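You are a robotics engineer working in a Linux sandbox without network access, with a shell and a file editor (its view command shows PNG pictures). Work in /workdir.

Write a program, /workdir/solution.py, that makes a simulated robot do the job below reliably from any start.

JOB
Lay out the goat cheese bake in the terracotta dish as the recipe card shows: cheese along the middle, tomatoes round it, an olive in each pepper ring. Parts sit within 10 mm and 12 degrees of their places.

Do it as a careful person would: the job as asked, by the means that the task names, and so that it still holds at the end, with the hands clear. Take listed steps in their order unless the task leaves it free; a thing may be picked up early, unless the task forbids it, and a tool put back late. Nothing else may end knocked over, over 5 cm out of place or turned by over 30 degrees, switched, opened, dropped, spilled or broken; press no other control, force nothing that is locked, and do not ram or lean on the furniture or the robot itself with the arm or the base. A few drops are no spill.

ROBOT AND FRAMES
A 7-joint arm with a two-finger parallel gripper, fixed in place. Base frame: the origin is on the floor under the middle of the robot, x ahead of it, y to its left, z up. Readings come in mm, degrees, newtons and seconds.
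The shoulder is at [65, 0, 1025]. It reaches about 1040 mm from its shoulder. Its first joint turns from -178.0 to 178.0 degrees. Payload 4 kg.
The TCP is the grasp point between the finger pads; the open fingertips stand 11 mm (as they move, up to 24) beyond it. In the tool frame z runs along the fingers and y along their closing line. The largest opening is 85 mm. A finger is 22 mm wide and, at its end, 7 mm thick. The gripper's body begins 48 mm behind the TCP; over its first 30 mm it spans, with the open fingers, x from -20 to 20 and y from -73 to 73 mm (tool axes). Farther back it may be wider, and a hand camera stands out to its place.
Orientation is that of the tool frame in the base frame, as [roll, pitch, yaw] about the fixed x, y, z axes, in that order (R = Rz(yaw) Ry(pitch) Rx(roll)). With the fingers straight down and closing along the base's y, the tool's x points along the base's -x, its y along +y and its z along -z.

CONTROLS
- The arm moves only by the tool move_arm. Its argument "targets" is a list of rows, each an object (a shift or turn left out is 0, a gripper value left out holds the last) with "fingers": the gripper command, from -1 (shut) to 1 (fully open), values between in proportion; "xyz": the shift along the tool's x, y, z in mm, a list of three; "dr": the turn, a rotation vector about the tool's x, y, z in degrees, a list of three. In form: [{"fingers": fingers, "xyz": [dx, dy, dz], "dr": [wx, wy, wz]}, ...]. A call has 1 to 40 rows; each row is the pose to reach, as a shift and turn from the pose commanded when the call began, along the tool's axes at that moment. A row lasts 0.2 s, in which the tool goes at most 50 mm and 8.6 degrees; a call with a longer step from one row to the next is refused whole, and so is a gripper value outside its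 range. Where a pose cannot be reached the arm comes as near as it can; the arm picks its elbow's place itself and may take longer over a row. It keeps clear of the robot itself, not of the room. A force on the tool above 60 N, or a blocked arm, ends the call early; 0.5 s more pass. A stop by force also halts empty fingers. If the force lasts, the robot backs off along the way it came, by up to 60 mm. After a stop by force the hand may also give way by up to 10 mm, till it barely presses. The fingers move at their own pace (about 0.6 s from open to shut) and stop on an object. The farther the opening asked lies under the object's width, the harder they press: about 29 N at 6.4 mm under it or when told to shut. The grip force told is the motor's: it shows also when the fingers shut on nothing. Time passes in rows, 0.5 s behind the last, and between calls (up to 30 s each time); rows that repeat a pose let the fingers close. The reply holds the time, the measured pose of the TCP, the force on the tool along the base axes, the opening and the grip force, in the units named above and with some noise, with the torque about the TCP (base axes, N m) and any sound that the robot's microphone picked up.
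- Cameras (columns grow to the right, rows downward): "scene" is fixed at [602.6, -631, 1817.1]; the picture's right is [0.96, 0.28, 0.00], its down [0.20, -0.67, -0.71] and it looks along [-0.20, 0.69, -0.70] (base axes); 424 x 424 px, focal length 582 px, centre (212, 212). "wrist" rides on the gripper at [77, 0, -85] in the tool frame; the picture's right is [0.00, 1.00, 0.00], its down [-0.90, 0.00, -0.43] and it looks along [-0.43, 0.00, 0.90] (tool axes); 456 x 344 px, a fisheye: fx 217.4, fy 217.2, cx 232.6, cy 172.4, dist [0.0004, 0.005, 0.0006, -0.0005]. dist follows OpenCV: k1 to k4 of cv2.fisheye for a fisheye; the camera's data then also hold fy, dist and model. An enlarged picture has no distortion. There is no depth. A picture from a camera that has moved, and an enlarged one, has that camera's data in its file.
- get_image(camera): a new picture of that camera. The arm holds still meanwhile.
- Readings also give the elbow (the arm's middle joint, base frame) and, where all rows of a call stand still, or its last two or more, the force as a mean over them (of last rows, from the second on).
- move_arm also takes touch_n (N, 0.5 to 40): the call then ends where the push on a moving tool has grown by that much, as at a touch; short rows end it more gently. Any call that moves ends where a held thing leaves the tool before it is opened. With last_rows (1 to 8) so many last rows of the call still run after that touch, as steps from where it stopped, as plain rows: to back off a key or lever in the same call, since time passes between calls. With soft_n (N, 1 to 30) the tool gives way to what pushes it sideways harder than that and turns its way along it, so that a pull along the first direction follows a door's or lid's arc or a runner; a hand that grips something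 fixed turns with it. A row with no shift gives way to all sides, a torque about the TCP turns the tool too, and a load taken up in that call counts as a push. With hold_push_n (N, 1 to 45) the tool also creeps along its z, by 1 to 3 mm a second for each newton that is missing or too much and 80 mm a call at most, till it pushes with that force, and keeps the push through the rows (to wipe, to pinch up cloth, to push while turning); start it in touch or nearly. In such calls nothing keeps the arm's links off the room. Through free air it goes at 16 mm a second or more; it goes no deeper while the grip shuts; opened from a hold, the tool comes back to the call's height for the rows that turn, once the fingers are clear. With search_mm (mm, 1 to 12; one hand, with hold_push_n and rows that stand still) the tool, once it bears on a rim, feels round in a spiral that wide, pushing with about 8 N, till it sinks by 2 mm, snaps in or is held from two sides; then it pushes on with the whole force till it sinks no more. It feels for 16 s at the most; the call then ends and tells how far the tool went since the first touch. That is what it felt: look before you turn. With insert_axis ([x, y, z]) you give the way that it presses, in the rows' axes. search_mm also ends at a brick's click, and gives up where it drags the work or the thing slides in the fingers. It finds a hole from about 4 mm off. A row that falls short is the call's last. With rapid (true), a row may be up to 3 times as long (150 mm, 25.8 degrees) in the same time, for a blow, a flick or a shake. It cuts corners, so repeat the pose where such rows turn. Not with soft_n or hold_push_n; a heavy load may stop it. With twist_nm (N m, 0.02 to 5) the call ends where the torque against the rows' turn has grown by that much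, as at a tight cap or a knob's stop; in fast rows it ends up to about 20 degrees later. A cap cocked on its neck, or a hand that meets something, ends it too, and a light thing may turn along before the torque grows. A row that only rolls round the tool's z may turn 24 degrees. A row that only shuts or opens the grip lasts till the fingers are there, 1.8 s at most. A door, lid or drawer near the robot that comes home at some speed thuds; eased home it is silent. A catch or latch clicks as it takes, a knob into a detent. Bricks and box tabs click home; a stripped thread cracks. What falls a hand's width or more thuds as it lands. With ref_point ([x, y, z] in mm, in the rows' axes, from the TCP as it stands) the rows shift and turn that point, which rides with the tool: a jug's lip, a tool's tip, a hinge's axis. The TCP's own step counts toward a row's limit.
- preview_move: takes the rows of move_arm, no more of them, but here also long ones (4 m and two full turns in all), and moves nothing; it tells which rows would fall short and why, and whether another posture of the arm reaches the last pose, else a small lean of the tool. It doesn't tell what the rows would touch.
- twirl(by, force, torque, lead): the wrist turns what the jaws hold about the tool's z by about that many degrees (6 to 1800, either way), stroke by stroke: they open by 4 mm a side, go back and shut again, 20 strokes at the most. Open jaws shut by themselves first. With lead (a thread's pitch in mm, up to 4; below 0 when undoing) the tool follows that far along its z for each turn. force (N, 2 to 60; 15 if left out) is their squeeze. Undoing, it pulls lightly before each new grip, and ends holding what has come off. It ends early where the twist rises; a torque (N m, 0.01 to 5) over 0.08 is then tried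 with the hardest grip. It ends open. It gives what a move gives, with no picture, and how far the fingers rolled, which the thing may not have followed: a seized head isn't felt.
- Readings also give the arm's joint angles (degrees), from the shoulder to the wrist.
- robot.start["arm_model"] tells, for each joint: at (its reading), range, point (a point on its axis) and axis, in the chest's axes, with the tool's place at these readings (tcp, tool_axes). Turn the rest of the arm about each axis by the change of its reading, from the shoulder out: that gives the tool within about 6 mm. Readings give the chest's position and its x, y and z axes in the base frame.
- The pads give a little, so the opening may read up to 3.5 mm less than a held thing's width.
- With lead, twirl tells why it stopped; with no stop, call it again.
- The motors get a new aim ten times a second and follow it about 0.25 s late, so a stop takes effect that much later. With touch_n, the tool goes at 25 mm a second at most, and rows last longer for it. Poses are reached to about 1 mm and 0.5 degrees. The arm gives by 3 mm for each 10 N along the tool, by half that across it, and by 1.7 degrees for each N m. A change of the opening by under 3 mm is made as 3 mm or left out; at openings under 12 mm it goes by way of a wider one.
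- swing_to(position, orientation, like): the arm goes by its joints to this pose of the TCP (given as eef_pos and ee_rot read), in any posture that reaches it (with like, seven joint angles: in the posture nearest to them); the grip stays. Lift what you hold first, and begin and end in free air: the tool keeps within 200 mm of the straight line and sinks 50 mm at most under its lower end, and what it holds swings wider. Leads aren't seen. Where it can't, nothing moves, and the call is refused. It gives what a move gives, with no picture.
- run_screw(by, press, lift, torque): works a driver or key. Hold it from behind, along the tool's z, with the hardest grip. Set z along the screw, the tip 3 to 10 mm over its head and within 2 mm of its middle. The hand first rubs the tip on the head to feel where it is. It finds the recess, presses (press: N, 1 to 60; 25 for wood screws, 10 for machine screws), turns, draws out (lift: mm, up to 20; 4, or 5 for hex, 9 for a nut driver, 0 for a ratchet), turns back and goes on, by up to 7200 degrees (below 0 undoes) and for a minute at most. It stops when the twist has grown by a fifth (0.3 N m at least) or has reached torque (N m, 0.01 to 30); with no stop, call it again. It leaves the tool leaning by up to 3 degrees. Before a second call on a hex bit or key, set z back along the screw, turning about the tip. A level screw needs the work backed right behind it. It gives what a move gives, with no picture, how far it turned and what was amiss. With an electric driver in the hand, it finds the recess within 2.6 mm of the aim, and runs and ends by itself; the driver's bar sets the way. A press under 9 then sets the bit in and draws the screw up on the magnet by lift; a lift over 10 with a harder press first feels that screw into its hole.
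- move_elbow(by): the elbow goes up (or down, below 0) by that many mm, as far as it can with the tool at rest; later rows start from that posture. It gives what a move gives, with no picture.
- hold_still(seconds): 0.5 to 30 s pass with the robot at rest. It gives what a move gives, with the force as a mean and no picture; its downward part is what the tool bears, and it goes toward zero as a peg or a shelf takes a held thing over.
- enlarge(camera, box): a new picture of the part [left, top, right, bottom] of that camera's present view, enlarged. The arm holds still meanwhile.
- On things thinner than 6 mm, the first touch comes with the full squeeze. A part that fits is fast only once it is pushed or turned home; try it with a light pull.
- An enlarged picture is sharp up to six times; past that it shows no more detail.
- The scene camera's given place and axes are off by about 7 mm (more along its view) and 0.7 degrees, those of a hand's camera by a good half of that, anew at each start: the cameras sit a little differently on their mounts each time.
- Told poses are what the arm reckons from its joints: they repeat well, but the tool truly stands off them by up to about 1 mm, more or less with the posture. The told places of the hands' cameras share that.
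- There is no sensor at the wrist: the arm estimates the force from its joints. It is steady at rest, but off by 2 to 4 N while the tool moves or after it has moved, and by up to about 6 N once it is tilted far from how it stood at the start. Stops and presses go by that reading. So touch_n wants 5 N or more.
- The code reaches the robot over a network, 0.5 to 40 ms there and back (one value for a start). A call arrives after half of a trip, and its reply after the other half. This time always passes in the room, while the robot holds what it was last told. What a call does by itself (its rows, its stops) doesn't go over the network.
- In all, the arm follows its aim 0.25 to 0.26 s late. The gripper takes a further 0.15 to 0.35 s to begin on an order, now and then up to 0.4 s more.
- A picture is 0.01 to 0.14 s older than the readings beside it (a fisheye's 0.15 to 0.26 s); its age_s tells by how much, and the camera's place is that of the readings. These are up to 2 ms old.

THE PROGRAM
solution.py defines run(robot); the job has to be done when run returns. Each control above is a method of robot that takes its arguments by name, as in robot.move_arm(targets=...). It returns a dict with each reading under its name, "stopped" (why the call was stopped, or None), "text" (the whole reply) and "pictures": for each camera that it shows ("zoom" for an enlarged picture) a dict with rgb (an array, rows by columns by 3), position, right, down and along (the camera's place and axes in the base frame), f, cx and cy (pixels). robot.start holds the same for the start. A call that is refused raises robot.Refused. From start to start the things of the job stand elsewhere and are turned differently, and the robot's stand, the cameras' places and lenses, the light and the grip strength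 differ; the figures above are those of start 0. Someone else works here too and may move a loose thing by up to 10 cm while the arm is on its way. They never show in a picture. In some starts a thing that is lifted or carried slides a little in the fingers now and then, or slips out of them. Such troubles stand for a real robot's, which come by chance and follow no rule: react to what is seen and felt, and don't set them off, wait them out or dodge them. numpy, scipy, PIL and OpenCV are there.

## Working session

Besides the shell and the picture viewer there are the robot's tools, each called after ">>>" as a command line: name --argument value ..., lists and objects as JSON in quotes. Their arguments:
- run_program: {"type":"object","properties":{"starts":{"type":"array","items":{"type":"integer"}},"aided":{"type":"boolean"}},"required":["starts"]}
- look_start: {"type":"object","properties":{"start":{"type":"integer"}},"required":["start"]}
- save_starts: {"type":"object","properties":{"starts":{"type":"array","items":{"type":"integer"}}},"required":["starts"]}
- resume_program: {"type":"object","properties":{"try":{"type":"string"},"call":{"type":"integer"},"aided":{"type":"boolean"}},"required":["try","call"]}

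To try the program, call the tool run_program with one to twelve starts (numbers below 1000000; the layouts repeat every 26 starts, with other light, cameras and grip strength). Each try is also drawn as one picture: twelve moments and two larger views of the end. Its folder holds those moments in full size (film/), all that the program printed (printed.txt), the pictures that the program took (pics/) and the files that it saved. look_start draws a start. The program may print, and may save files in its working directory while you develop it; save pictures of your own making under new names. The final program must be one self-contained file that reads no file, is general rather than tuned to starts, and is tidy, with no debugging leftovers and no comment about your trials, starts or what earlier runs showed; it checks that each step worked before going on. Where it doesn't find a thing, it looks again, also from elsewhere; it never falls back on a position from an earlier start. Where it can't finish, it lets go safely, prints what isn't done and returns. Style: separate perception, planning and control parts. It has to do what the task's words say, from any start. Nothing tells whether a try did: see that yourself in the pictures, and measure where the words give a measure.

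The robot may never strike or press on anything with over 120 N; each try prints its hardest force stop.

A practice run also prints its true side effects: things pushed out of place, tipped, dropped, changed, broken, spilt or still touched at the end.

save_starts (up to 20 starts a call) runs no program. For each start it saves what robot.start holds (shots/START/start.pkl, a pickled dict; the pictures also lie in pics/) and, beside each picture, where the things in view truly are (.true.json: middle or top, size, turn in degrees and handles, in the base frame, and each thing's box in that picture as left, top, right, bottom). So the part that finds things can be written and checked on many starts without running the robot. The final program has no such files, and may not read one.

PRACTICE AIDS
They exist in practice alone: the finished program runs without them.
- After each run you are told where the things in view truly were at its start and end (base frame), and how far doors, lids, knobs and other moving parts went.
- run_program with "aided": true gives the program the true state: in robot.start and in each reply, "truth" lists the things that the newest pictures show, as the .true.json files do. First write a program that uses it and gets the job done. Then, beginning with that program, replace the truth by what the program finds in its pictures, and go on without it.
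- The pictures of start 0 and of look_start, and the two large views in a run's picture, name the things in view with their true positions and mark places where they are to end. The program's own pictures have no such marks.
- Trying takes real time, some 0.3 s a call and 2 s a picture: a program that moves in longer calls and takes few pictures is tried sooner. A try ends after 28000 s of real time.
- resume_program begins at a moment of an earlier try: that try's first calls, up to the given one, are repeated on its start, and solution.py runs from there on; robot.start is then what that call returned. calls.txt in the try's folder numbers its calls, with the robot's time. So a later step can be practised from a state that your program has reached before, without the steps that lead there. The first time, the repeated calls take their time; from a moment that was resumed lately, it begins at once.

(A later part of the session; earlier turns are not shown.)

>>> run_program --starts '[15,26,28]' --aided true

```text
start 15: the program crashed; ended at 328 s after 290 calls; force stops 0; side effects: none; picture: runs/024_start15/film.png
truly, at the start (base frame, mm): terracotta dish middle [410.0, 368.0, 762.0], turned -40.0 degrees; plum tomato middle [94.0, 617.0, 760.0], turned 38.0 degrees; plum tomato middle [146.0, 544.0, 760.0], turned 45.0 degrees; plum tomato middle [164.0, 666.0, 760.0], turned 42.0 degrees; plum tomato middle [216.0, 593.0, 760.0], turned 29.0 degrees; plum tomato middle [233.0, 715.0, 760.0], turned 30.0 degrees; plum tomato middle [285.0, 642.0, 760.0], turned 44.0 degrees; goat cheese round middle [359.0, 145.0, 750.0], turned -34.0 degrees; pepper ring middle [655.0, 194.0, 757.0], turned 106.0 degrees; black olive middle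 [620.0, 150.0, 760.0], turned -101.0 degrees; goat cheese round middle [533.0, 94.0, 762.0], turned -153.0 degrees; pepper ring middle [263.0, 211.0, 745.0], turned 123.0 degrees; black olive middle [430.0, 91.0, 748.0], turned 116.0 degrees; goat cheese round middle [740.0, 184.0, 750.0], turned 14.0 degrees; pepper ring middle [666.0, -60.0, 757.0], turned -160.0 degrees; black olive middle [795.0, 2.0, 749.0], turned 47.0 degrees
truly, at the end (base frame, mm): terracotta dish middle [410.0, 368.0, 762.0], turned -40.0 degrees; plum tomato middle [94.0, 617.0, 760.0], turned 38.0 degrees; plum tomato middle [146.0, 544.0, 760.0], turned 45.0 degrees; plum tomato middle [164.0, 666.0, 760.0], turned 42.0 degrees; plum tomato middle [216.0, 593.0, 760.0], turned 29.0 degrees; plum tomato middle [233.0, 715.0, 760.0], turned 30.0 degrees; plum tomato middle [285.0, 642.0, 760.0], turned 44.0 degrees; goat cheese round middle [359.0, 145.0, 750.0], turned -34.0 degrees; pepper ring middle [655.0, 194.0, 757.0], turned 106.0 degrees; black olive middle [620.0, 150.0, 760.0], turned -101.0 degrees; goat cheese round middle [533.0, 94.0, 762.0], turned -153.0 degrees; pepper ring middle [263.0, 211.0, 745.0], turned 123.0 degrees; black olive middle [430.0, 91.0, 748.0], turned 116.0 degrees; goat cheese round middle [740.0, 184.0, 750.0], turned 14.0 degrees; pepper ring middle [603.0, 13.0, 757.0], turned -151.0 degrees; black olive middle [795.0, 2.0, 749.0], turned 47.0 degrees
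Traceback (most recent call last):
  File "solution.py", line 1509, in run
    ch=near('cheese')[0];x.go(x.down(ch['centre'],850,0));x.see();ch=x.thing('cheese',ch['centre']);top=ch['foot_top_z'][0]+20
                         ~~~~^^^^^^^^^^^^^^^^^^^^^^^^^^^^
  File "solution.py", line 1474, in go
    def go(s,p): s.arm.travel(p,s.around)
                 ~~~~~~~~~~~~^^^^^^^^^^^^
  File "solution.py", line 1017, in travel
    raise Trouble(f"stopped on the way: {stop}")
<run_path>.Trouble: stopped on the way: stopped in row 5: the held thing left the tool; the commanded pose is now the measured one

start 26: the program ran to its end; ended at 1252 s after 913 calls; force stops 0; side effects: none; picture: runs/024_start26/film.png
truly, at the start (base frame, mm): terracotta dish middle [320.0, 467.0, 762.0], turned -2.0 degrees; plum tomato middle [-31.0, 642.0, 760.0], turned 48.0 degrees; plum tomato middle [33.0, 578.0, 760.0], turned 54.0 degrees; plum tomato middle [30.0, 702.0, 760.0], turned 51.0 degrees; plum tomato middle [93.0, 638.0, 760.0], turned 38.0 degrees; plum tomato middle [90.0, 762.0, 760.0], turned 40.0 degrees; plum tomato middle [153.0, 698.0, 760.0], turned 54.0 degrees; goat cheese round middle [662.0, 278.0, 750.0], turned 77.0 degrees; pepper ring middle [656.0, 55.0, 745.0], turned 20.0 degrees; black olive middle [571.0, 33.0, 748.0], turned -62.0 degrees; goat cheese round middle [233.0, 198.0, 750.0], turned 47.0 degrees; pepper ring middle [300.0, 151.0, 745.0], turned -64.0 degrees; black olive middle [403.0, 34.0, 748.0], turned 169.0 degrees; goat cheese round middle [450.0, 93.0, 762.0], turned -122.0 degrees; pepper ring middle [400.0, 161.0, 757.0], turned -20.0 degrees; black olive middle [539.0, 345.0, 749.0], turned -11.0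 degrees
truly, at the end (base frame, mm): terracotta dish middle [320.0, 467.0, 762.0], turned -3.0 degrees; plum tomato middle [-31.0, 642.0, 760.0], turned 48.0 degrees; plum tomato middle [33.0, 578.0, 760.0], turned 54.0 degrees; plum tomato middle [30.0, 702.0, 760.0], turned 51.0 degrees; plum tomato middle [93.0, 638.0, 760.0], turned 38.0 degrees; plum tomato middle [90.0, 762.0, 760.0], turned 40.0 degrees; plum tomato middle [153.0, 698.0, 760.0], turned 54.0 degrees; goat cheese round middle [662.0, 278.0, 750.0], turned 86.0 degrees; pepper ring middle [657.0, 55.0, 745.0], turned 20.0 degrees; black olive middle [662.0, 284.0, 767.0], turned -174.0 degrees; goat cheese round middle [233.0, 198.0, 750.0], turned 47.0 degrees; pepper ring middle [300.0, 151.0, 745.0], turned -64.0 degrees; black olive middle [403.0, 34.0, 748.0], turned 169.0 degrees; goat cheese round middle [454.0, 89.0, 762.0], turned -123.0 degrees; pepper ring middle [663.0, 278.0, 765.0], turned 15.0 degrees; black olive middle [539.0, 345.0, 749.0], turned -11.0 degrees

start 28: the program ran to its end; ended at 1078 s after 801 calls; force stops 0; side effects: none; picture: runs/024_start28/film.png
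truly, at the start (base frame, mm): terracotta dish middle [352.0, 500.0, 762.0], turned 136.0 degrees; plum tomato middle [-30.0, 700.0, 760.0], turned 32.0 degrees; plum tomato middle [14.0, 622.0, 760.0], turned 39.0 degrees; plum tomato middle [45.0, 742.0, 760.0], turned 36.0 degrees; plum tomato middle [88.0, 663.0, 760.0], turned 22.0 degrees; plum tomato middle [119.0, 783.0, 760.0], turned 24.0 degrees; plum tomato middle [163.0, 704.0, 760.0], turned 38.0 degrees; goat cheese round middle [550.0, 302.0, 762.0], turned -5.0 degrees; pepper ring middle [299.0, 322.0, 745.0], turned 28.0 degrees; black olive middle [308.0, 204.0, 748.0], turned -129.0 degrees; goat cheese round middle [578.0, 182.0, 762.0], turned 32.0 degrees; pepper ring middle [701.0, 110.0, 745.0], turned 99.0 degrees; black olive middle [432.0, 320.0, 748.0], turned 47.0 degrees; goat cheese round middle [482.0, 226.0, 762.0], turned -148.0 degrees; pepper ring middle [767.0, 301.0, 745.0], turned 133.0 degrees; black olive middle [418.0, 104.0, 748.0], turned -94.0 degrees
truly, at the end (base frame, mm): terracotta dish middle [352.0, 501.0, 762.0], turned 135.0 degrees; plum tomato middle [-30.0, 700.0, 760.0], turned 32.0 degrees; plum tomato middle [14.0, 622.0, 760.0], turned 39.0 degrees; plum tomato middle [45.0, 742.0, 760.0], turned 36.0 degrees; plum tomato middle [88.0, 663.0, 760.0], turned 22.0 degrees; goat cheese round middle [550.0, 302.0, 762.0], turned -5.0 degrees; pepper ring middle [578.0, 183.0, 777.0], turned 1.0 degrees; black olive middle [308.0, 204.0, 748.0], turned -129.0 degrees; goat cheese round middle [579.0, 183.0, 762.0], turned 32.0 degrees; pepper ring middle [701.0, 110.0, 745.0], turned 99.0 degrees; black olive middle [432.0, 320.0, 748.0], turned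 45.0 degrees; goat cheese round middle [482.0, 231.0, 762.0], turned -148.0 degrees; pepper ring middle [767.0, 301.0, 745.0], turned 133.0 degrees; black olive middle [418.0, 104.0, 748.0], turned -94.0 degrees; prep board middle [588.0, 231.0, 746.0], turned -62.0 degrees; recipe card middle [503.0, 745.0, 873.0], turned -46.0 degrees
```

```bash
cd /workdir && for s in 15 26 28; do echo == $s; cat runs/024_start$s/trace.txt | tr -s ' ' | cut -c1-200; done
```

```text
== 15
wall -74 51 9 pushed 0.0 far 7.0 -2.2:0 -0.8:1 0.1:2 0.7:1 1.8:3 3.1:3 3.6:3 5.5:3 6.5:3 6.7:2 7.0:3
wall -74 51 13 pushed 0.0 far 7.4 -1.7:0 -0.7:0 -0.4:0 0.9:-0 1.3:2 2.3:3 4.5:4 4.3:3 6.3:3 7.4:3 7.4:3
wall -74 51 17 pushed 0.0 far 8.3 -2.0:-0 -1.4:0 -0.0:1 0.8:0 2.5:2 2.7:3 3.7:3 5.5:3 6.1:3 6.5:4 8.3:4
wall 74 -51 9 pushed 0.0 far 6.8 -1.9:1 -0.9:1 0.1:3 0.5:4 1.9:4 2.5:5 4.7:5 4.4:5 5.2:5 6.4:6 6.8:8
wall 74 -51 13 pushed 0.0 far 8.0 -1.7:2 -0.9:2 0.1:1 1.0:1 1.3:2 2.7:3 3.4:3 5.0:4 5.8:3 7.2:4 8.0:5
wall 74 -51 17 pushed 0.0 far 8.6 -2.4:1 -1.1:0 -0.4:-0 1.0:-0 2.4:1 2.9:2 3.0:3 4.7:3 5.8:4 6.7:4 8.6:5
wall 0 61 9 pushed 0.0 far 7.7 -1.8:2 -1.0:0 0.6:0 0.5:-0 1.8:0 3.5:0 3.5:1 5.1:0 5.3:3 6.9:4 7.7:3
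wall 0 61 13 pushed 0.0 far 7.8 -2.5:1 -0.4:1 -0.3:1 1.4:2 1.7:2 2.9:1 4.2:-1 5.2:-2 6.2:-0 6.3:2 7.8:3
wall 0 61 17 pushed 0.0 far 7.3 -2.2:-1 -0.5:-0 -0.4:-1 0.8:-1 2.2:0 3.0:1 4.5:-0 4.4:-2 6.8:-1 6.6:-1 7.3:-0
== 26
wall -74 51 9 pushed 0.0 far 7.0 -1.7:2 -1.7:2 0.6:2 0.6:2 0.9:4 4.0:4 3.7:5 5.1:4 6.2:5 6.9:5 7.0:5
wall -74 51 13 pushed 0.0 far 7.8 -2.0:1 -1.0:2 -0.1:3 1.0:3 1.7:3 2.1:4 4.2:4 5.3:4 5.7:4 6.4:5 7.8:6
wall -74 51 17 pushed 1.0 far 8.3 -1.1:2 -1.1:2 -0.2:1 0.8:2 1.5:1 3.1:3 3.0:3 5.6:5 5.8:4 6.9:5 8.3:5
wall 74 -51 9 pushed 1.0 far 7.5 -1.8:-1 -0.8:-1 -0.8:-1 1.5:-0 1.8:2 2.2:2 4.2:2 5.4:2 5.3:2 7.5:3 7.5:2
wall 74 -51 13 pushed 0.0 far 7.8 -1.9:-1 -0.7:-0 -0.2:-1 0.3:-2 2.1:0 2.6:2 3.8:1 5.5:2 5.9:2 5.7:2 7.8:4
wall 74 -51 17 pushed 0.0 far 8.4 -2.4:-1 -1.1:-1 -0.5:-1 1.4:-0 2.4:-0 2.8:2 2.9:2 5.0:3 5.7:4 6.9:3 8.4:3
wall 0 61 9 pushed 0.0 far 7.1 -1.9:1 -1.0:1 0.2:2 0.9:2 2.0:2 3.1:1 4.1:1 4.8:1 5.4:2 7.1:4 7.1:4
wall 0 61 13 pushed 0.0 far 8.2 -1.8:2 -0.8:2 -0.1:1 0.9:2 1.9:2 3.1:2 4.0:1 4.9:1 6.1:1 6.8:3 8.2:4
wall 0 61 17 pushed 0.0 far 7.4 -1.6:2 -1.2:0 -0.0:1 1.0:0 2.2:0 3.3:1 3.3:1 5.1:2 6.2:2 7.0:2 7.4:3
3.5 4.5 13.7>16.3:7.0 z0.3 held [-0.2 -0.7 19.3] y-2 t125 (was 125) | put [-0. -2.] y7 t125 | out 13.0>14.8:0.3! dz-0.2 | out 13.0>14.4:6.4! dz-0.2 | out 13.0>14.4:3.1 dz0.1 FAIL
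5.5 4.5 13.7>19.2:25.5 z12.7 held [ 2.5 -0.6 17.2] y48 t143 (was 126) | put [3. 1.] y46 t145 | out 13.0>13.7:1.9 dz0.6 | out 13.0>14.8:4.0 dz0.2 OK
7 4.5 13.7>16.1:6.4 z0.4 held [-0. -0.8 23.4] y-3 t141 (was 143) | put [ 0. -2.] y-5 t145 | out 13.0>14.4:3.1 dz-0.2 OK
3.5 9 13.7>16.1:7.4 z0.6 held [-0.4 -0.5 20.2] y-1 t141 (was 145) | put [-2. -6.] y7 t168 | out 13.0>15.1:4.6! dz-0.1 OK
5.5 9 13.7>16.8:10.0 z-0.3 held [ 0.3 0.1 22.8] y-3 t168 (was 168) | put [3. 4.] y7 t145 | out 13.0>13.7:1.4 dz0.6 | out 13.0>13.9:2.2 dz0.7 | out 13.0>14.8:3.9 dz0.5 OK
7 9 13.7>16.1:9.1 z0.4 held [-0.7 -0.5 23.6] y-1 t145 (was 143) | put [-2. 0.] y-1 t145 | out 13.0>13.7:1.5 dz0.6 | out 13.0>13.9:2.9 dz0.7 | out 13.0>15.1:5.5 dz0.4 OK
3.5 4.5 13.7>16.3:6.9 z0.2 held [-0.8 -0.6 18.9] y0 t143 (was 143) | put [ 1. -0.] y-2 t143 | out 13.0>14.4:5.7 dz-0.2 OK
5.5 4.5 13.7>16.3:7.6 z-0.5 held [-0.2 -0.2 21.9] y0 t143 (was 143) | put [-1. 0.] y-6 t145 | out 13.0>14.8:3.8! dz-0.0 | out 13.0>14.8:2.8 dz0.2 OK
7 4.5 13.7>16.1:8.8 z-0.1 held [ 0.7 0.3 24.8] y2 t150 (was 150) | put [ 1. -0.] y2 t150 | out 13.0>14.8:3.3! dz-0.3 OK
3.5 9 13.7>15.6:4.0 z0.7 held [-0.2 0.4 19.9] y-2 t56 (was 53) | put [-1. -2.] y-6 t53 | out 13.0>14.4:2.6 dz-0.2 OK
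5.5 9 13.7>15.6:4.2 z0.0 held [ 0.5 0.8 19.9] y-4 t55 (was 53) | put [ 1. -2.] y-17 t52 | out 13.0>13.9:2.0 dz0.4 OK
7 9 13.7>15.6:5.1 z-0.1 held [ 1.2 0.5 22.2] y-2 t50 (was 52) | put [-1. 1.] y-6 t53 | out 13.0>21.6:1.8! dz0.1 OK
3.5 4.5 13.7>15.6:3.7 z-0.1 held [ 0.9 -0. 18.9] y-3 t55 (was 53) | put [1. 1.] y9 t53 | out 13.0>13.7:1.5 dz0.6 OK
5.5 4.5 13.7>15.1:3.9 z0.3 held [ 0.7 0.6 22.3] y-4 t54 (was 53) | put [2. 1.] y0 t52 | out 13.0>13.9:1.7 dz0.6 | out 13.0>13.9:2.0 dz0.7 OK
7 4.5 13.7>15.1:4.0 z0.0 held [ 0.4 -0.1 22.2] y-3 t52 (was 52) | put [ 0. -7.] y-12 t1 | out 13.0>13.2:0.4 dz0.8 | out 13.0>12.8:0.1! dz3.2 | out 13.0>13.7:1.6 dz1.1 FAIL
3.5 9 13.7>16.1:7.2 z13.2 held [ 1.5 -1.4 26.4] y-1 t31 (was 1) | put [1. 5.] y-1 t1 | out 13.0>12.0:2.0 dz1.3 | out 13.0>13.2:0.7 dz1.4 | out 13.0>13.7:1.6 dz1.0 FAIL
5.5 9 13.7>16.1:6.9 z11.2 held [ 42. 51.1 102.1] y66 t101 (was 1) | put [40. 51.] y66 t101 | out 13.0>13.2:0.1 dz-0.2 | out 13.0>13.2:0.1 dz-0.1 | out 13.0>13.2:0.0 dz0.4 FAIL
7 9 13.7>15.6:6.0 z-0.5 held [-0.1 -0.9 22.7] y2 t100 (was 101) | put [ 1. -7.] y-4 t139 | out 13.0>13.7:0.7 dz0.7 | out 13.0>14.4:2.7 dz0.6 | out 13.0>14.4:2.7 dz0.8 FAIL
== 28
wall -74 51 9 pushed 0.0 far 7.3 -1.8:-1 -0.9:0 -0.2:-1 0.6:1 1.5:2 3.0:3 3.8:3 5.2:1 6.1:3 6.3:4 7.3:6
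wall -74 51 13 pushed 0.0 far 7.6 -3.0:0 -0.7:-0 -0.5:0 0.9:1 2.2:3 2.6:2 3.9:4 4.6:2 6.6:2 7.2:3 7.6:3
wall -74 51 17 pushed 0.0 far 8.1 -2.2:1 -0.9:-1 -0.1:0 0.5:1 2.7:-1 2.7:-1 3.6:1 5.3:3 6.0:3 6.3:3 8.1:3
wall 74 -51 9 pushed 0.9 far 7.3 -2.4:0 -1.1:-0 0.3:2 1.0:3 1.9:4 3.9:3 3.5:3 4.4:5 6.2:3 6.3:5 7.3:6
wall 74 -51 13 pushed 0.0 far 7.3 -2.1:1 -0.6:1 -0.0:1 0.2:3 2.4:3 2.6:2 4.0:2 5.3:3 6.2:4 6.5:5 7.3:6
wall 74 -51 17 pushed 0.0 far 7.4 -1.7:0 -0.9:0 -0.3:1 1.0:1 1.7:3 3.4:3 4.4:4 4.7:3 5.8:3 7.0:3 7.4:4
wall 0 61 9 pushed 0.0 far 7.7 -2.4:0 -1.1:-1 -0.1:-1 1.2:1 1.8:-1 3.1:1 4.0:-0 5.4:-0 5.6:1 6.0:3 7.7:2
wall 0 61 13 pushed 0.0 far 8.2 -2.3:1 -0.7:0 -0.0:0 1.0:-0 2.1:1 3.1:1 3.2:1 5.3:-1 6.1:1 6.6:3 8.2:3
wall 0 61 17 pushed 0.0 far 8.1 -2.1:0 -1.1:-0 -0.5:0 1.6:-2 1.6:-1 3.4:-1 3.4:-1 5.5:0 6.2:-0 6.5:0 8.1:0
3.5 4.5 13.7>16.1:3.5 z0.2 held [-0.5 0.1 18.5] y-1 t110 (was 104) | put [0. 1.] y-3 t104 | out 13.0>14.8:4.7 dz-0.4 OK
5.5 4.5 13.7>16.1:5.0 z0.0 held [-0.3 -0.6 20.2] y1 t110 (was 104) | put [0. 1.] y-1 t104 | out 13.0>14.4:3.3 dz0.1 OK
7 4.5 13.7>16.1:4.1 z0.1 held [ 1. -0.6 21.8] y-2 t110 (was 104) | put [-4. 3.] y-5 t91 | out 13.0>13.7:1.4 dz0.6 | out 13.0>13.7:2.4 dz0.1 OK
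3.5 9 13.7>16.3:4.3 z0.7 held [ 0.7 0.3 19.6] y1 t105 (was 105) | put [ 1. -0.] y-2 t105 | out 13.0>13.9:2.0 dz-0.3 OK
5.5 9 13.7>16.3:6.8 z-0.5 held [ 0.3 -0.7 20.8] y6 t110 (was 105) | put [0. 4.] y-1 t82 | out 13.0>13.7:1.0 dz0.4 | out 13.0>14.4:2.9 dz0.3 | out 13.0>14.4:3.3 dz0.3 FAIL
7 9 13.7>16.3:7.2 z11.6 held [-2.7 0. 15.5] y-1 t101 (was 105) | put [ 3. -0.] y-6 t104 | out 13.0>13.9:1.4! dz0.8 OK
3.5 4.5 13.7>16.1:5.0 z0.3 held [ 0.3 0.2 19.3] y0 t108 (was 104) | put [0. 2.] y-1 t104 | out 13.0>13.9:1.1 dz0.7 OK
5.5 4.5 13.7>16.1:4.8 z-0.3 held [-0.2 -0.5 21.5] y0 t102 (was 104) | put [0. 0.] y-3 t104 | out 13.0>13.9:3.0 dz0.9 OK
7 4.5 13.7>15.6:4.8 z-0.1 held [-0. -0.6 22.6] y3 t104 (was 104) | put [0. 0.] y1 t104 | out 13.0>14.4:2.3 dz-0.1 OK
3.5 9 13.7>16.3:4.7 z0.5 held [ 0.5 0. 19. ] y4 t101 (was 104) | put [ 1. -4.] y-3 t104 | out 13.0>14.4:1.1! dz0.1 | out 13.0>13.9:2.0 dz0.9 OK
5.5 9 13.7>15.6:4.4 z0.3 held [ 0.4 0.2 21.1] y-2 t107 (was 104) | put [1. 1.] y0 t104 | out 13.0>13.9:1.2 dz0.4 OK
7 9 13.7>15.6:4.5 z-0.1 held [-0. 0.1 22.5] y-3 t111 (was 104) | put [1. 1.] y-1 t104 | out 13.0>14.4:1.9 dz-0.2 OK
3.5 4.5 13.7>15.6:4.4 z0.2 held [-0.4 -0.2 19.7] y-2 t107 (was 104) | put [1. 1.] y-2 t104 | out 13.0>13.9:1.0 dz0.2 OK
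5.5 4.5 13.7>15.6:4.9 z-0.3 held [ 0.7 -0. 21.7] y-0 t104 (was 104) | put [0. 0.] y-3 t104 | out 13.0>13.9:1.9! dz0.1 OK
7 4.5 13.7>15.6:4.5 z-0.1 held [ 0.3 -0.3 22.3] y1 t107 (was 104) | put [0. 1.] y0 t104 | out 13.0>14.4:2.8 dz-0.5 OK
3.5 9 13.7>16.1:4.0 z0.6 held [-0.3 -0.2 19.1] y-1 t107 (was 104) | put [0. 2.] y-1 t104 | out 13.0>22.3:0.0! dz0.3 OK
5.5 9 13.7>15.6:4.1 z0.8 held [ 1.7 0.3 22.3] y-2 t106 (was 104) | put [1. 0.] y-2 t104 | out 13.0>14.4:2.5 dz-0.2 OK
7 9 13.7>15.6:3.7 z-0.3 held [ 0.5 -0.3 22. ] y-5 t114 (was 104) | put [1. 1.] y-1 t104 | out 13.0>13.9:1.8 dz0.3 OK
```

```bash
cd /workdir && wc -l src/*.py && cat src/a_head.py src/b_perception.py
```

```text
  165 src/a_head.py
  246 src/b_perception.py
  270 src/c_fitting.py
  273 src/d_planning.py
  140 src/e_control.py
  367 src/f_job.py
 1461 total
"""Lay out the goat cheese bake in the terracotta dish, as the recipe card shows.

Units are mm, degrees and newtons; positions are in the base frame unless noted.
The file has five parts: facts and geometry, perception, planning, control, the job.
"""
from contextlib import suppress
from dataclasses import dataclass, replace
from functools import cache
from itertools import product
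from operator import itemgetter

import cv2
import numpy as np
from scipy import ndimage
from scipy.interpolate import CubicSpline
from scipy.spatial.transform import Rotation

# ======================================================================================
# Facts and geometry
# ======================================================================================

CHEESE, TOMATO, RING, OLIVE = "cheese round", "tomato", "pepper ring", "olive"
SIZE = {CHEESE: (48.0, 48.0, 20.0), TOMATO: (63.0, 38.5, 33.0),
        RING: (41.0, 41.0, 10.0), OLIVE: (23.0, 17.6, 17.2)}
ROUND = (CHEESE, RING)
SYMMETRY = {CHEESE: 15, RING: 15, TOMATO: 360, OLIVE: 180}  # turns that leave a part as it was

TABLE_Z = 740.0
TRAY_Z = TABLE_Z + 4
BOARD_Z = TABLE_Z + 12
SAUCE_Z = TABLE_Z + 11.3
CHEESE_TOP_Z = SAUCE_Z + SIZE[CHEESE][2]
RIM_Z = TABLE_Z + 43
DISH_RADII = np.array([169.8, 110.7])
BOARD_SIZE = np.array([270.0, 240.0])
CARD_WIDTH, CARD_LENGTH, CARD_SLOPE = 432.0, 305.0, np.radians(60)

SHOULDER = np.array([65.0, 0.0, 1025.0])
UP = np.array([0.0, 0.0, 1.0])


def wrap(angle, period=360.0):
    return (angle + period / 2) % period - period / 2


def heading(angle):
    return np.array([np.cos(np.radians(angle)), np.sin(np.radians(angle)), 0.0])


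def bearing(vector):
    return np.degrees(np.arctan2(vector[1], vector[0]))


def unit(vectors):
    return vectors / (np.linalg.norm(vectors, axis=-1, keepdims=True) + 1e-12)


def turn(rotation_vector):
    return Rotation.from_rotvec(rotation_vector, degrees=True).as_matrix()


def turn_vector(matrix):
    return Rotation.from_matrix(matrix).as_rotvec(degrees=True)


def tilt_to(direction):
    """The shortest turn that takes the vertical to this direction, as a rotation vector."""
    axis = np.cross(UP, direction)
    return unit(axis) * np.degrees(np.arctan2(np.linalg.norm(axis), direction[2]))


def spacing(a, b):
    """Distance between two points as seen from above."""
    return float(np.hypot(a[0] - b[0], a[1] - b[1]))


def grid(*axes):
    return np.stack(np.meshgrid(*axes, indexing="ij"), -1).reshape(-1, len(axes))


@dataclass(frozen=True, eq=False)
class Frame:
    """A position with three axes (the columns of `axes`)."""
    origin: np.ndarray
    axes: np.ndarray

    @staticmethod
    def level(x, y, z, yaw):
        return Frame(np.array([x, y, z], float), turn(UP * yaw))

    @property
    def yaw(self):
        return bearing(self.axes[:, 0])

    @property
    def tilt(self):
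        return np.degrees(np.arccos(min(1.0, abs(self.axes[2, 2]))))

    def outer(self, points):
        return np.asarray(points, float) @ self.axes.T + self.origin

    def inner(self, points):
        return (np.asarray(points, float) - self.origin) @ self.axes

    def shifted(self, shift):
        return Frame(self.origin + shift, self.axes)

    def inverse(self):
        return Frame(-self.origin @ self.axes, self.axes.T)

    def __matmul__(self, other):
        return Frame(self.outer(other.origin), self.axes @ other.axes)


@dataclass(frozen=True, eq=False)
class Part:
    """A piece of food. Its frame lies in its middle, x towards a tomato's wide end."""
    kind: str
    frame: Frame
    score: float = 0.0

    @property
    def centre(self):
        return self.frame.origin

    @property
    def foot(self):
        """The height of its lowest point."""
        half, rise = np.array(SIZE[self.kind]) / 2, self.frame.axes[2]
        if self.kind in ROUND:
            return self.centre[2] - half[0] * np.hypot(*rise[:2]) - half[2] * abs(rise[2])
        return self.centre[2] - np.linalg.norm(half * rise)


def fingertip(opening):
    """How far the fingertips stand beyond the TCP."""
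    return np.sqrt(57.1 ** 2 - (opening / 2 - 4.9) ** 2) - 32.5


def finger_thickness(behind_tip):
    return np.interp(behind_tip, [17, 20, 35, 50], [7, 13, 20, 32])


def card_distance(card, points):
    """Distance to the recipe card and its stand. The card's frame lies in the middle of
    its foot, x pointing to its back."""
    back, across, up = np.moveaxis(card.inner(points), -1, 0)
    return np.maximum.reduce([np.abs(across) - CARD_WIDTH / 2,
                              up * np.cos(CARD_SLOPE) - back * np.sin(CARD_SLOPE),
                              up - CARD_LENGTH * np.sin(CARD_SLOPE)])


def board_distance(board, points):
    """Distance from the cutting board's outline as seen from above, below 0 inside."""
    beyond = np.abs(board.inner(points)[..., :2]) - BOARD_SIZE / 2
    return np.linalg.norm(np.maximum(beyond, 0), axis=-1) + np.minimum(beyond.max(-1), 0)


def rim_distance(dish, points):
    """Distance from the dish's outline as seen from above, below 0 inside."""
    scaled = dish.inner(points)[..., :2] / DISH_RADII + 1e-9
    size = np.linalg.norm(scaled, axis=-1)
    return (size - 1) * size / np.linalg.norm(scaled / DISH_RADII, axis=-1)


# ======================================================================================
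# Perception: pictures
# ======================================================================================

@dataclass(frozen=True, eq=False)
class View:
    """A picture with the camera's frame and, for the wrist camera, the hand in front of it.

    Its tones are logarithmic, so that shade and exposure hardly change the first two:
    redness (R over G), yellowness (G over B) and lightness (G).
    """
    picture: dict
    tones: np.ndarray
    eye: Frame
    tool: Frame = None
    opening: float = 0.0

    @staticmethod
    def of(picture, tool=None, opening=0.0):
        red, green, blue = cv2.split(np.log(picture["rgb"].astype(np.float32) + 8))
        axes = np.column_stack([picture["right"], picture["down"], picture["along"]])
        return View(picture, cv2.merge([red - green, green - blue, green]),
                    Frame(np.array(picture["position"], float), axes), tool, opening)

    def remounted(self, mount):
        return replace(self, eye=self.eye @ mount)

    def project(self, points):
        lens, local = self.picture, self.eye.inner(points)
        aside = np.linalg.norm(local[..., :2], axis=-1, keepdims=True) + 1e-9
        angle = np.arctan2(aside, local[..., 2:])
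        if lens.get("model") == "fisheye":
            radius = angle * np.polyval([*lens["dist"][::-1], 1], angle ** 2)
        else:
            radius = np.tan(np.minimum(angle, 1.5))
        focal = [lens["f"], lens.get("fy", lens["f"])]
        return local[..., :2] / aside * radius * focal + [lens["cx"], lens["cy"]]

    def pixels_per_mm(self, point):
        return self.picture["f"] / np.linalg.norm(point - self.eye.origin)

    def shows(self, points):
        """Whether these points are in the picture and not behind the hand."""
        pixels = self.project(points)
        shown = np.all((pixels > 3) & (pixels < np.array(self.tones.shape[1::-1]) - 4), -1)
        if self.tool is None:
            return shown
        shown &= unit(self.eye.inner(points))[..., 2] > 0.55
        eye = self.tool.inner(self.eye.origin)
        ray = self.tool.inner(points) - eye
        for face in (12, 0, -12):
            share = (face - eye[0]) / np.minimum(ray[..., 0], -1e-6)
            aside = np.abs(eye[1] + share * ray[..., 1]) - self.opening / 2
            behind = fingertip(self.opening) - eye[2] - share * ray[..., 2]
            on_finger = (behind > -3) & (aside > -2) & (aside < finger_thickness(behind + 6) + 6)
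            shown &= ~((share < 1) & (on_finger | (behind > 48)))
        return shown


def sample(image, pixels):
    """The image's values at these pixels, given as an array of any shape by 2."""
    flat = pixels.reshape(-1, 2).astype(np.float32)
    rows = np.resize(flat, (len(flat) // 1024 + 1, 1024, 2))
    values = cv2.remap(image, rows, None, cv2.INTER_LINEAR, borderMode=cv2.BORDER_REPLICATE)
    values = values.reshape(-1, *image.shape[2:])[:len(flat)]
    return values.reshape(pixels.shape[:-1] + image.shape[2:])


def ramp(values, low, high):
    return np.clip((values - low) / (high - low), 0, 1).astype(np.float32)


def slopes(image, blur):
    """The image's gradient as complex numbers."""
    smooth = cv2.GaussianBlur(image, (0, 0), blur)
    return (cv2.Sobel(smooth, -1, 1, 0) + 1j * cv2.Sobel(smooth, -1, 0, 1)) / 8


# ======================================================================================
# Perception: finding things roughly
# ======================================================================================

LEAST_LIKENESS = {CHEESE: 0.42, TOMATO: 0.45, RING: 0.25, OLIVE: 0.4}
SURE_LIKENESS = {CHEESE: 0.6, TOMATO: 0.7, RING: 0.5, OLIVE: 0.62}


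def find_card(view):
    """The frame of the recipe card, a white sloping rectangle, or None."""
    white = view.picture["rgb"].min(2).astype(np.float32)
    white = np.minimum(white / np.percentile(white, 97), 1)

    def border(poses, inset):
        across = np.linspace(-1, 1, 9) * (CARD_WIDTH / 2 - 20)
        along = np.linspace(20, CARD_LENGTH - 20, 7)
        u, v = np.r_[grid(across, [inset, CARD_LENGTH - inset]),
                     grid(np.array([-1, 1]) * (CARD_WIDTH / 2 - inset), along)].T
        flat = poses[:, :1] + 1j * poses[:, 1:2] + np.exp(1j * np.radians(poses[:, 2:])) * (
            v * np.cos(CARD_SLOPE) + 1j * u)
        height = np.broadcast_to(TABLE_Z + 3 + v * np.sin(CARD_SLOPE), flat.shape)
        return np.stack([flat.real, flat.imag, height], -1)

    def best(poses, image, inset):
        inside, outside = (border(poses, side * inset) for side in (1, -1))
        step = sample(image, view.project(inside)) - sample(image, view.project(outside))
        scores = (np.clip(step, -0.35, 0.35) * (view.shows(inside) & view.shows(outside))).mean(1)
        return poses[scores.argmax()], scores.max()

    poses = np.array([[*(SHOULDER + radius * heading(side))[:2], side + skew]
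                      for radius in range(450, 1000, 20)
                      for side in np.arange(-105, 105, np.degrees(20 / radius))
                      for skew in range(-35, 36, 5)])
    blank = cv2.GaussianBlur(cv2.morphologyEx(white, cv2.MORPH_CLOSE, np.ones((7, 7))), (0, 0), 2)
    pose, score = best(poses, blank, 18)
    for inset, step in ((10, 4), (5, 1.5)):
        nearby = grid(*[np.arange(-6, 7)] * 3) * [step, step, step / 4]
        pose, score = best(pose + nearby, white, inset)
    return Frame.level(pose[0], pose[1], TABLE_Z + 3, pose[2]) if score > 0.1 else None


def wood_tone(view, card):
    """The table's colour, taken in front of the card. Other colours are judged against it."""
    points = card.outer(grid(np.arange(-120, -10, 5), np.arange(-450, 450, 5), [0]))
    tones = sample(view.tones, view.project(points[view.shows(points)]))
    return (np.median(tones, 0) * [1, 1, 0]).astype(np.float32)


@dataclass(frozen=True, eq=False)
class TopView:
    """A square of the table, redrawn from one picture as if seen from straight above."""
    CELL = 2.0
    points: np.ndarray
    tones: np.ndarray
    shown: np.ndarray

    @staticmethod
    def of(view, centre, reach, height, card, wood):
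        steps = np.arange(-reach, reach + 1, TopView.CELL)
        x, y = np.meshgrid(centre[0] + steps, centre[1] + steps)
        points = np.stack([x, y, np.full_like(x, height)], -1)
        shown = view.shows(points)
        for share in (0, 0.15, 0.3, 0.45):
            shown &= card_distance(card, points + share * (view.eye.origin - points)) > 8
        blur = max(0.3, 0.5 * TopView.CELL * view.pixels_per_mm(centre))
        tones = sample(cv2.GaussianBlur(view.tones, (0, 0), blur), view.project(points))
        return TopView(points, tones - wood, shown)

    @staticmethod
    def band(inner, outer):
        reach = int(outer / TopView.CELL)
        y, x = np.mgrid[-reach:reach + 1, -reach:reach + 1] * TopView.CELL
        return (np.hypot(x, y) >= inner) & (np.hypot(x, y) <= outer), x + 1j * y

    def mean(self, image, inner, outer):
        """The image's mean between two distances from each cell."""
        band, _ = self.band(inner, outer)
        return cv2.filter2D(image.astype(np.float32), -1, band / band.sum())

    def morph(self, image, operation, radius):
        return cv2.morphologyEx(image.astype(np.float32), operation,
                                self.band(0, radius)[0].astype(np.uint8))

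    def roundness(self, radius):
        """How well the edges round each cell follow a circle of this radius."""
        square = (slopes(self.tones, 0.7) ** 2).sum(-1)
        edges = square / (np.abs(square) + 0.012 ** 2) * self.shown
        band, offset = self.band(radius - 2.5, radius + 2.5)
        circle = band * np.exp(2j * np.angle(offset)) / band.sum()
        return cv2.filter2D(edges.real, -1, circle.real) + cv2.filter2D(edges.imag, -1, circle.imag)

    def likeness(self, kind):
        """How much each cell looks like the middle of such a part, up to about 1."""
        red, yellow, light = cv2.split(self.tones)
        green = ramp(yellow - red, 0.08, 0.22) * ramp(light, 3.0, 3.5) * self.shown
        no_ring = ramp(-self.mean(green, 10, 22), -0.25, -0.1)
        if kind == CHEESE:
            white = ramp(-red - yellow, 0.06, 0.18) * ramp(light, 4.2, 4.5)
            return self.roundness(24) * ramp(self.mean(white, 0, 19), 0.1, 0.5) * no_ring
        if kind == RING:
            return 1.5 * (self.mean(green, 13, 22) - self.mean(green, 27, 33)
                          - 0.5 * self.mean(green, 0, 6))
        if kind == TOMATO:
            usual = cv2.medianBlur((255 * ramp(red, 0, 2.55)).astype(np.uint8), 55) / 100
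            ripe = ramp(red - usual, 0.15, 0.5) * ramp(red - yellow, 0.15, 0.35) * self.shown
            return self.mean(ripe, 0, 17) - self.mean(ripe, 36, 42)
        dark = ramp(self.morph(light + 0.5 * yellow, cv2.MORPH_BLACKHAT, 16), 0.2, 0.7)
        streak = cv2.dilate(self.mean(dark, 0, 4), self.band(17, 20)[0].astype(np.uint8))
        return ((self.mean(dark, 0, 7) - 0.5 * self.mean(dark, 14, 19) - 0.5 * streak) * no_ring
                * ramp(-self.mean(red + yellow, 0, 6), -0.35, -0.1)
                * ramp(self.mean(light, 16, 26), 4.0, 4.5))

    def patches(self, mask, radius):
        """The outlines of the mask's patches, without anything thinner than two radii."""
        solid = self.morph(ndimage.binary_fill_holes(mask), cv2.MORPH_OPEN, radius)
        contours, _ = cv2.findContours(solid.astype(np.uint8), cv2.RETR_EXTERNAL, cv2.CHAIN_APPROX_NONE)
        return [self.points[cells[:, 0, 1], cells[:, 0, 0], :2].astype(np.float32)
                for cells in contours if len(cells) > 20]


def blend(views, measure, centre, reach, height, card, wood):
    """The mean over the views of a measure of their top views; steep views count most."""
    total = weights = 0
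    for view in views:
        top = TopView.of(view, centre, reach, height, card, wood)
        weight = ramp(top.mean(top.shown, 0, 16), 0.7, 1) * unit(view.eye.origin - top.points)[..., 2] ** 6
        total, weights = total + weight * measure(top), weights + weight
    return top, total / (weights + 0.04)


def find_parts(views, kind, centre, reach, card, wood):
    """Likely places of such parts round a centre, the likeliest first."""
    middle = TABLE_Z + 6 + SIZE[kind][2] / 2
    top, scores = blend(views, lambda top: top.morph(top.likeness(kind), cv2.MORPH_DILATE, 3),
                        centre, reach, middle + (8 if kind == CHEESE else 0), card, wood)
    scores = cv2.GaussianBlur(scores, (0, 0), 1.5)
    peaks = (scores == ndimage.maximum_filter(scores, 17)) & (scores > LEAST_LIKENESS[kind])
    parts = [Part(kind, Frame.level(*point[:2], middle, 0), score)
             for point, score in zip(top.points[peaks], scores[peaks])]
    return sorted(parts, key=lambda part: -part.score)


def find_dish(view, centre, card, wood):
    """The frame of the dish, a large red oval, or None. The frame lies on the table."""
    top = TopView.of(view, centre, 450, RIM_Z, card, wood)
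    for patch in top.patches(top.shown & (top.tones @ [1, -0.5, 0] > 0.16), 40):
        (x, y), (width, length), angle = cv2.fitEllipse(cv2.convexHull(patch))
        if np.abs(np.array([length, width]) / 2 - DISH_RADII).max() < 30:
            return Frame.level(x, y, TABLE_Z, angle + 90)
    return None


def find_board(views, centre, card, wood):
    """The frame of the cutting board, a rectangle paler than the table, or None."""
    top, pale = blend(views, lambda top: ramp(top.tones @ [-1, -1, 0], 0, 0.45),
                      centre, 700, BOARD_Z, card, wood)
    pale, points = pale[::2, ::2].astype(np.float32), top.points[::2, ::2]
    cells = grid(*[np.arange(-52, 53)] * 2, [0])[:, [1, 0, 2]] * 2 * TopView.CELL
    best, board = 0.25, None
    for yaw in range(0, 180, 3):
        outside = (np.abs(cells @ turn(UP * yaw))[:, :2] - BOARD_SIZE / 2).max(1).reshape(105, 105)
        border = -np.sign(outside) * (np.abs(outside) < 14)
        scores = cv2.filter2D(pale, -1, 2 * border / np.abs(border).sum())
        if scores.max() > best:
            best, board = scores.max(), Frame.level(*points.reshape(-1, 3)[scores.argmax()], yaw)
    return board
```

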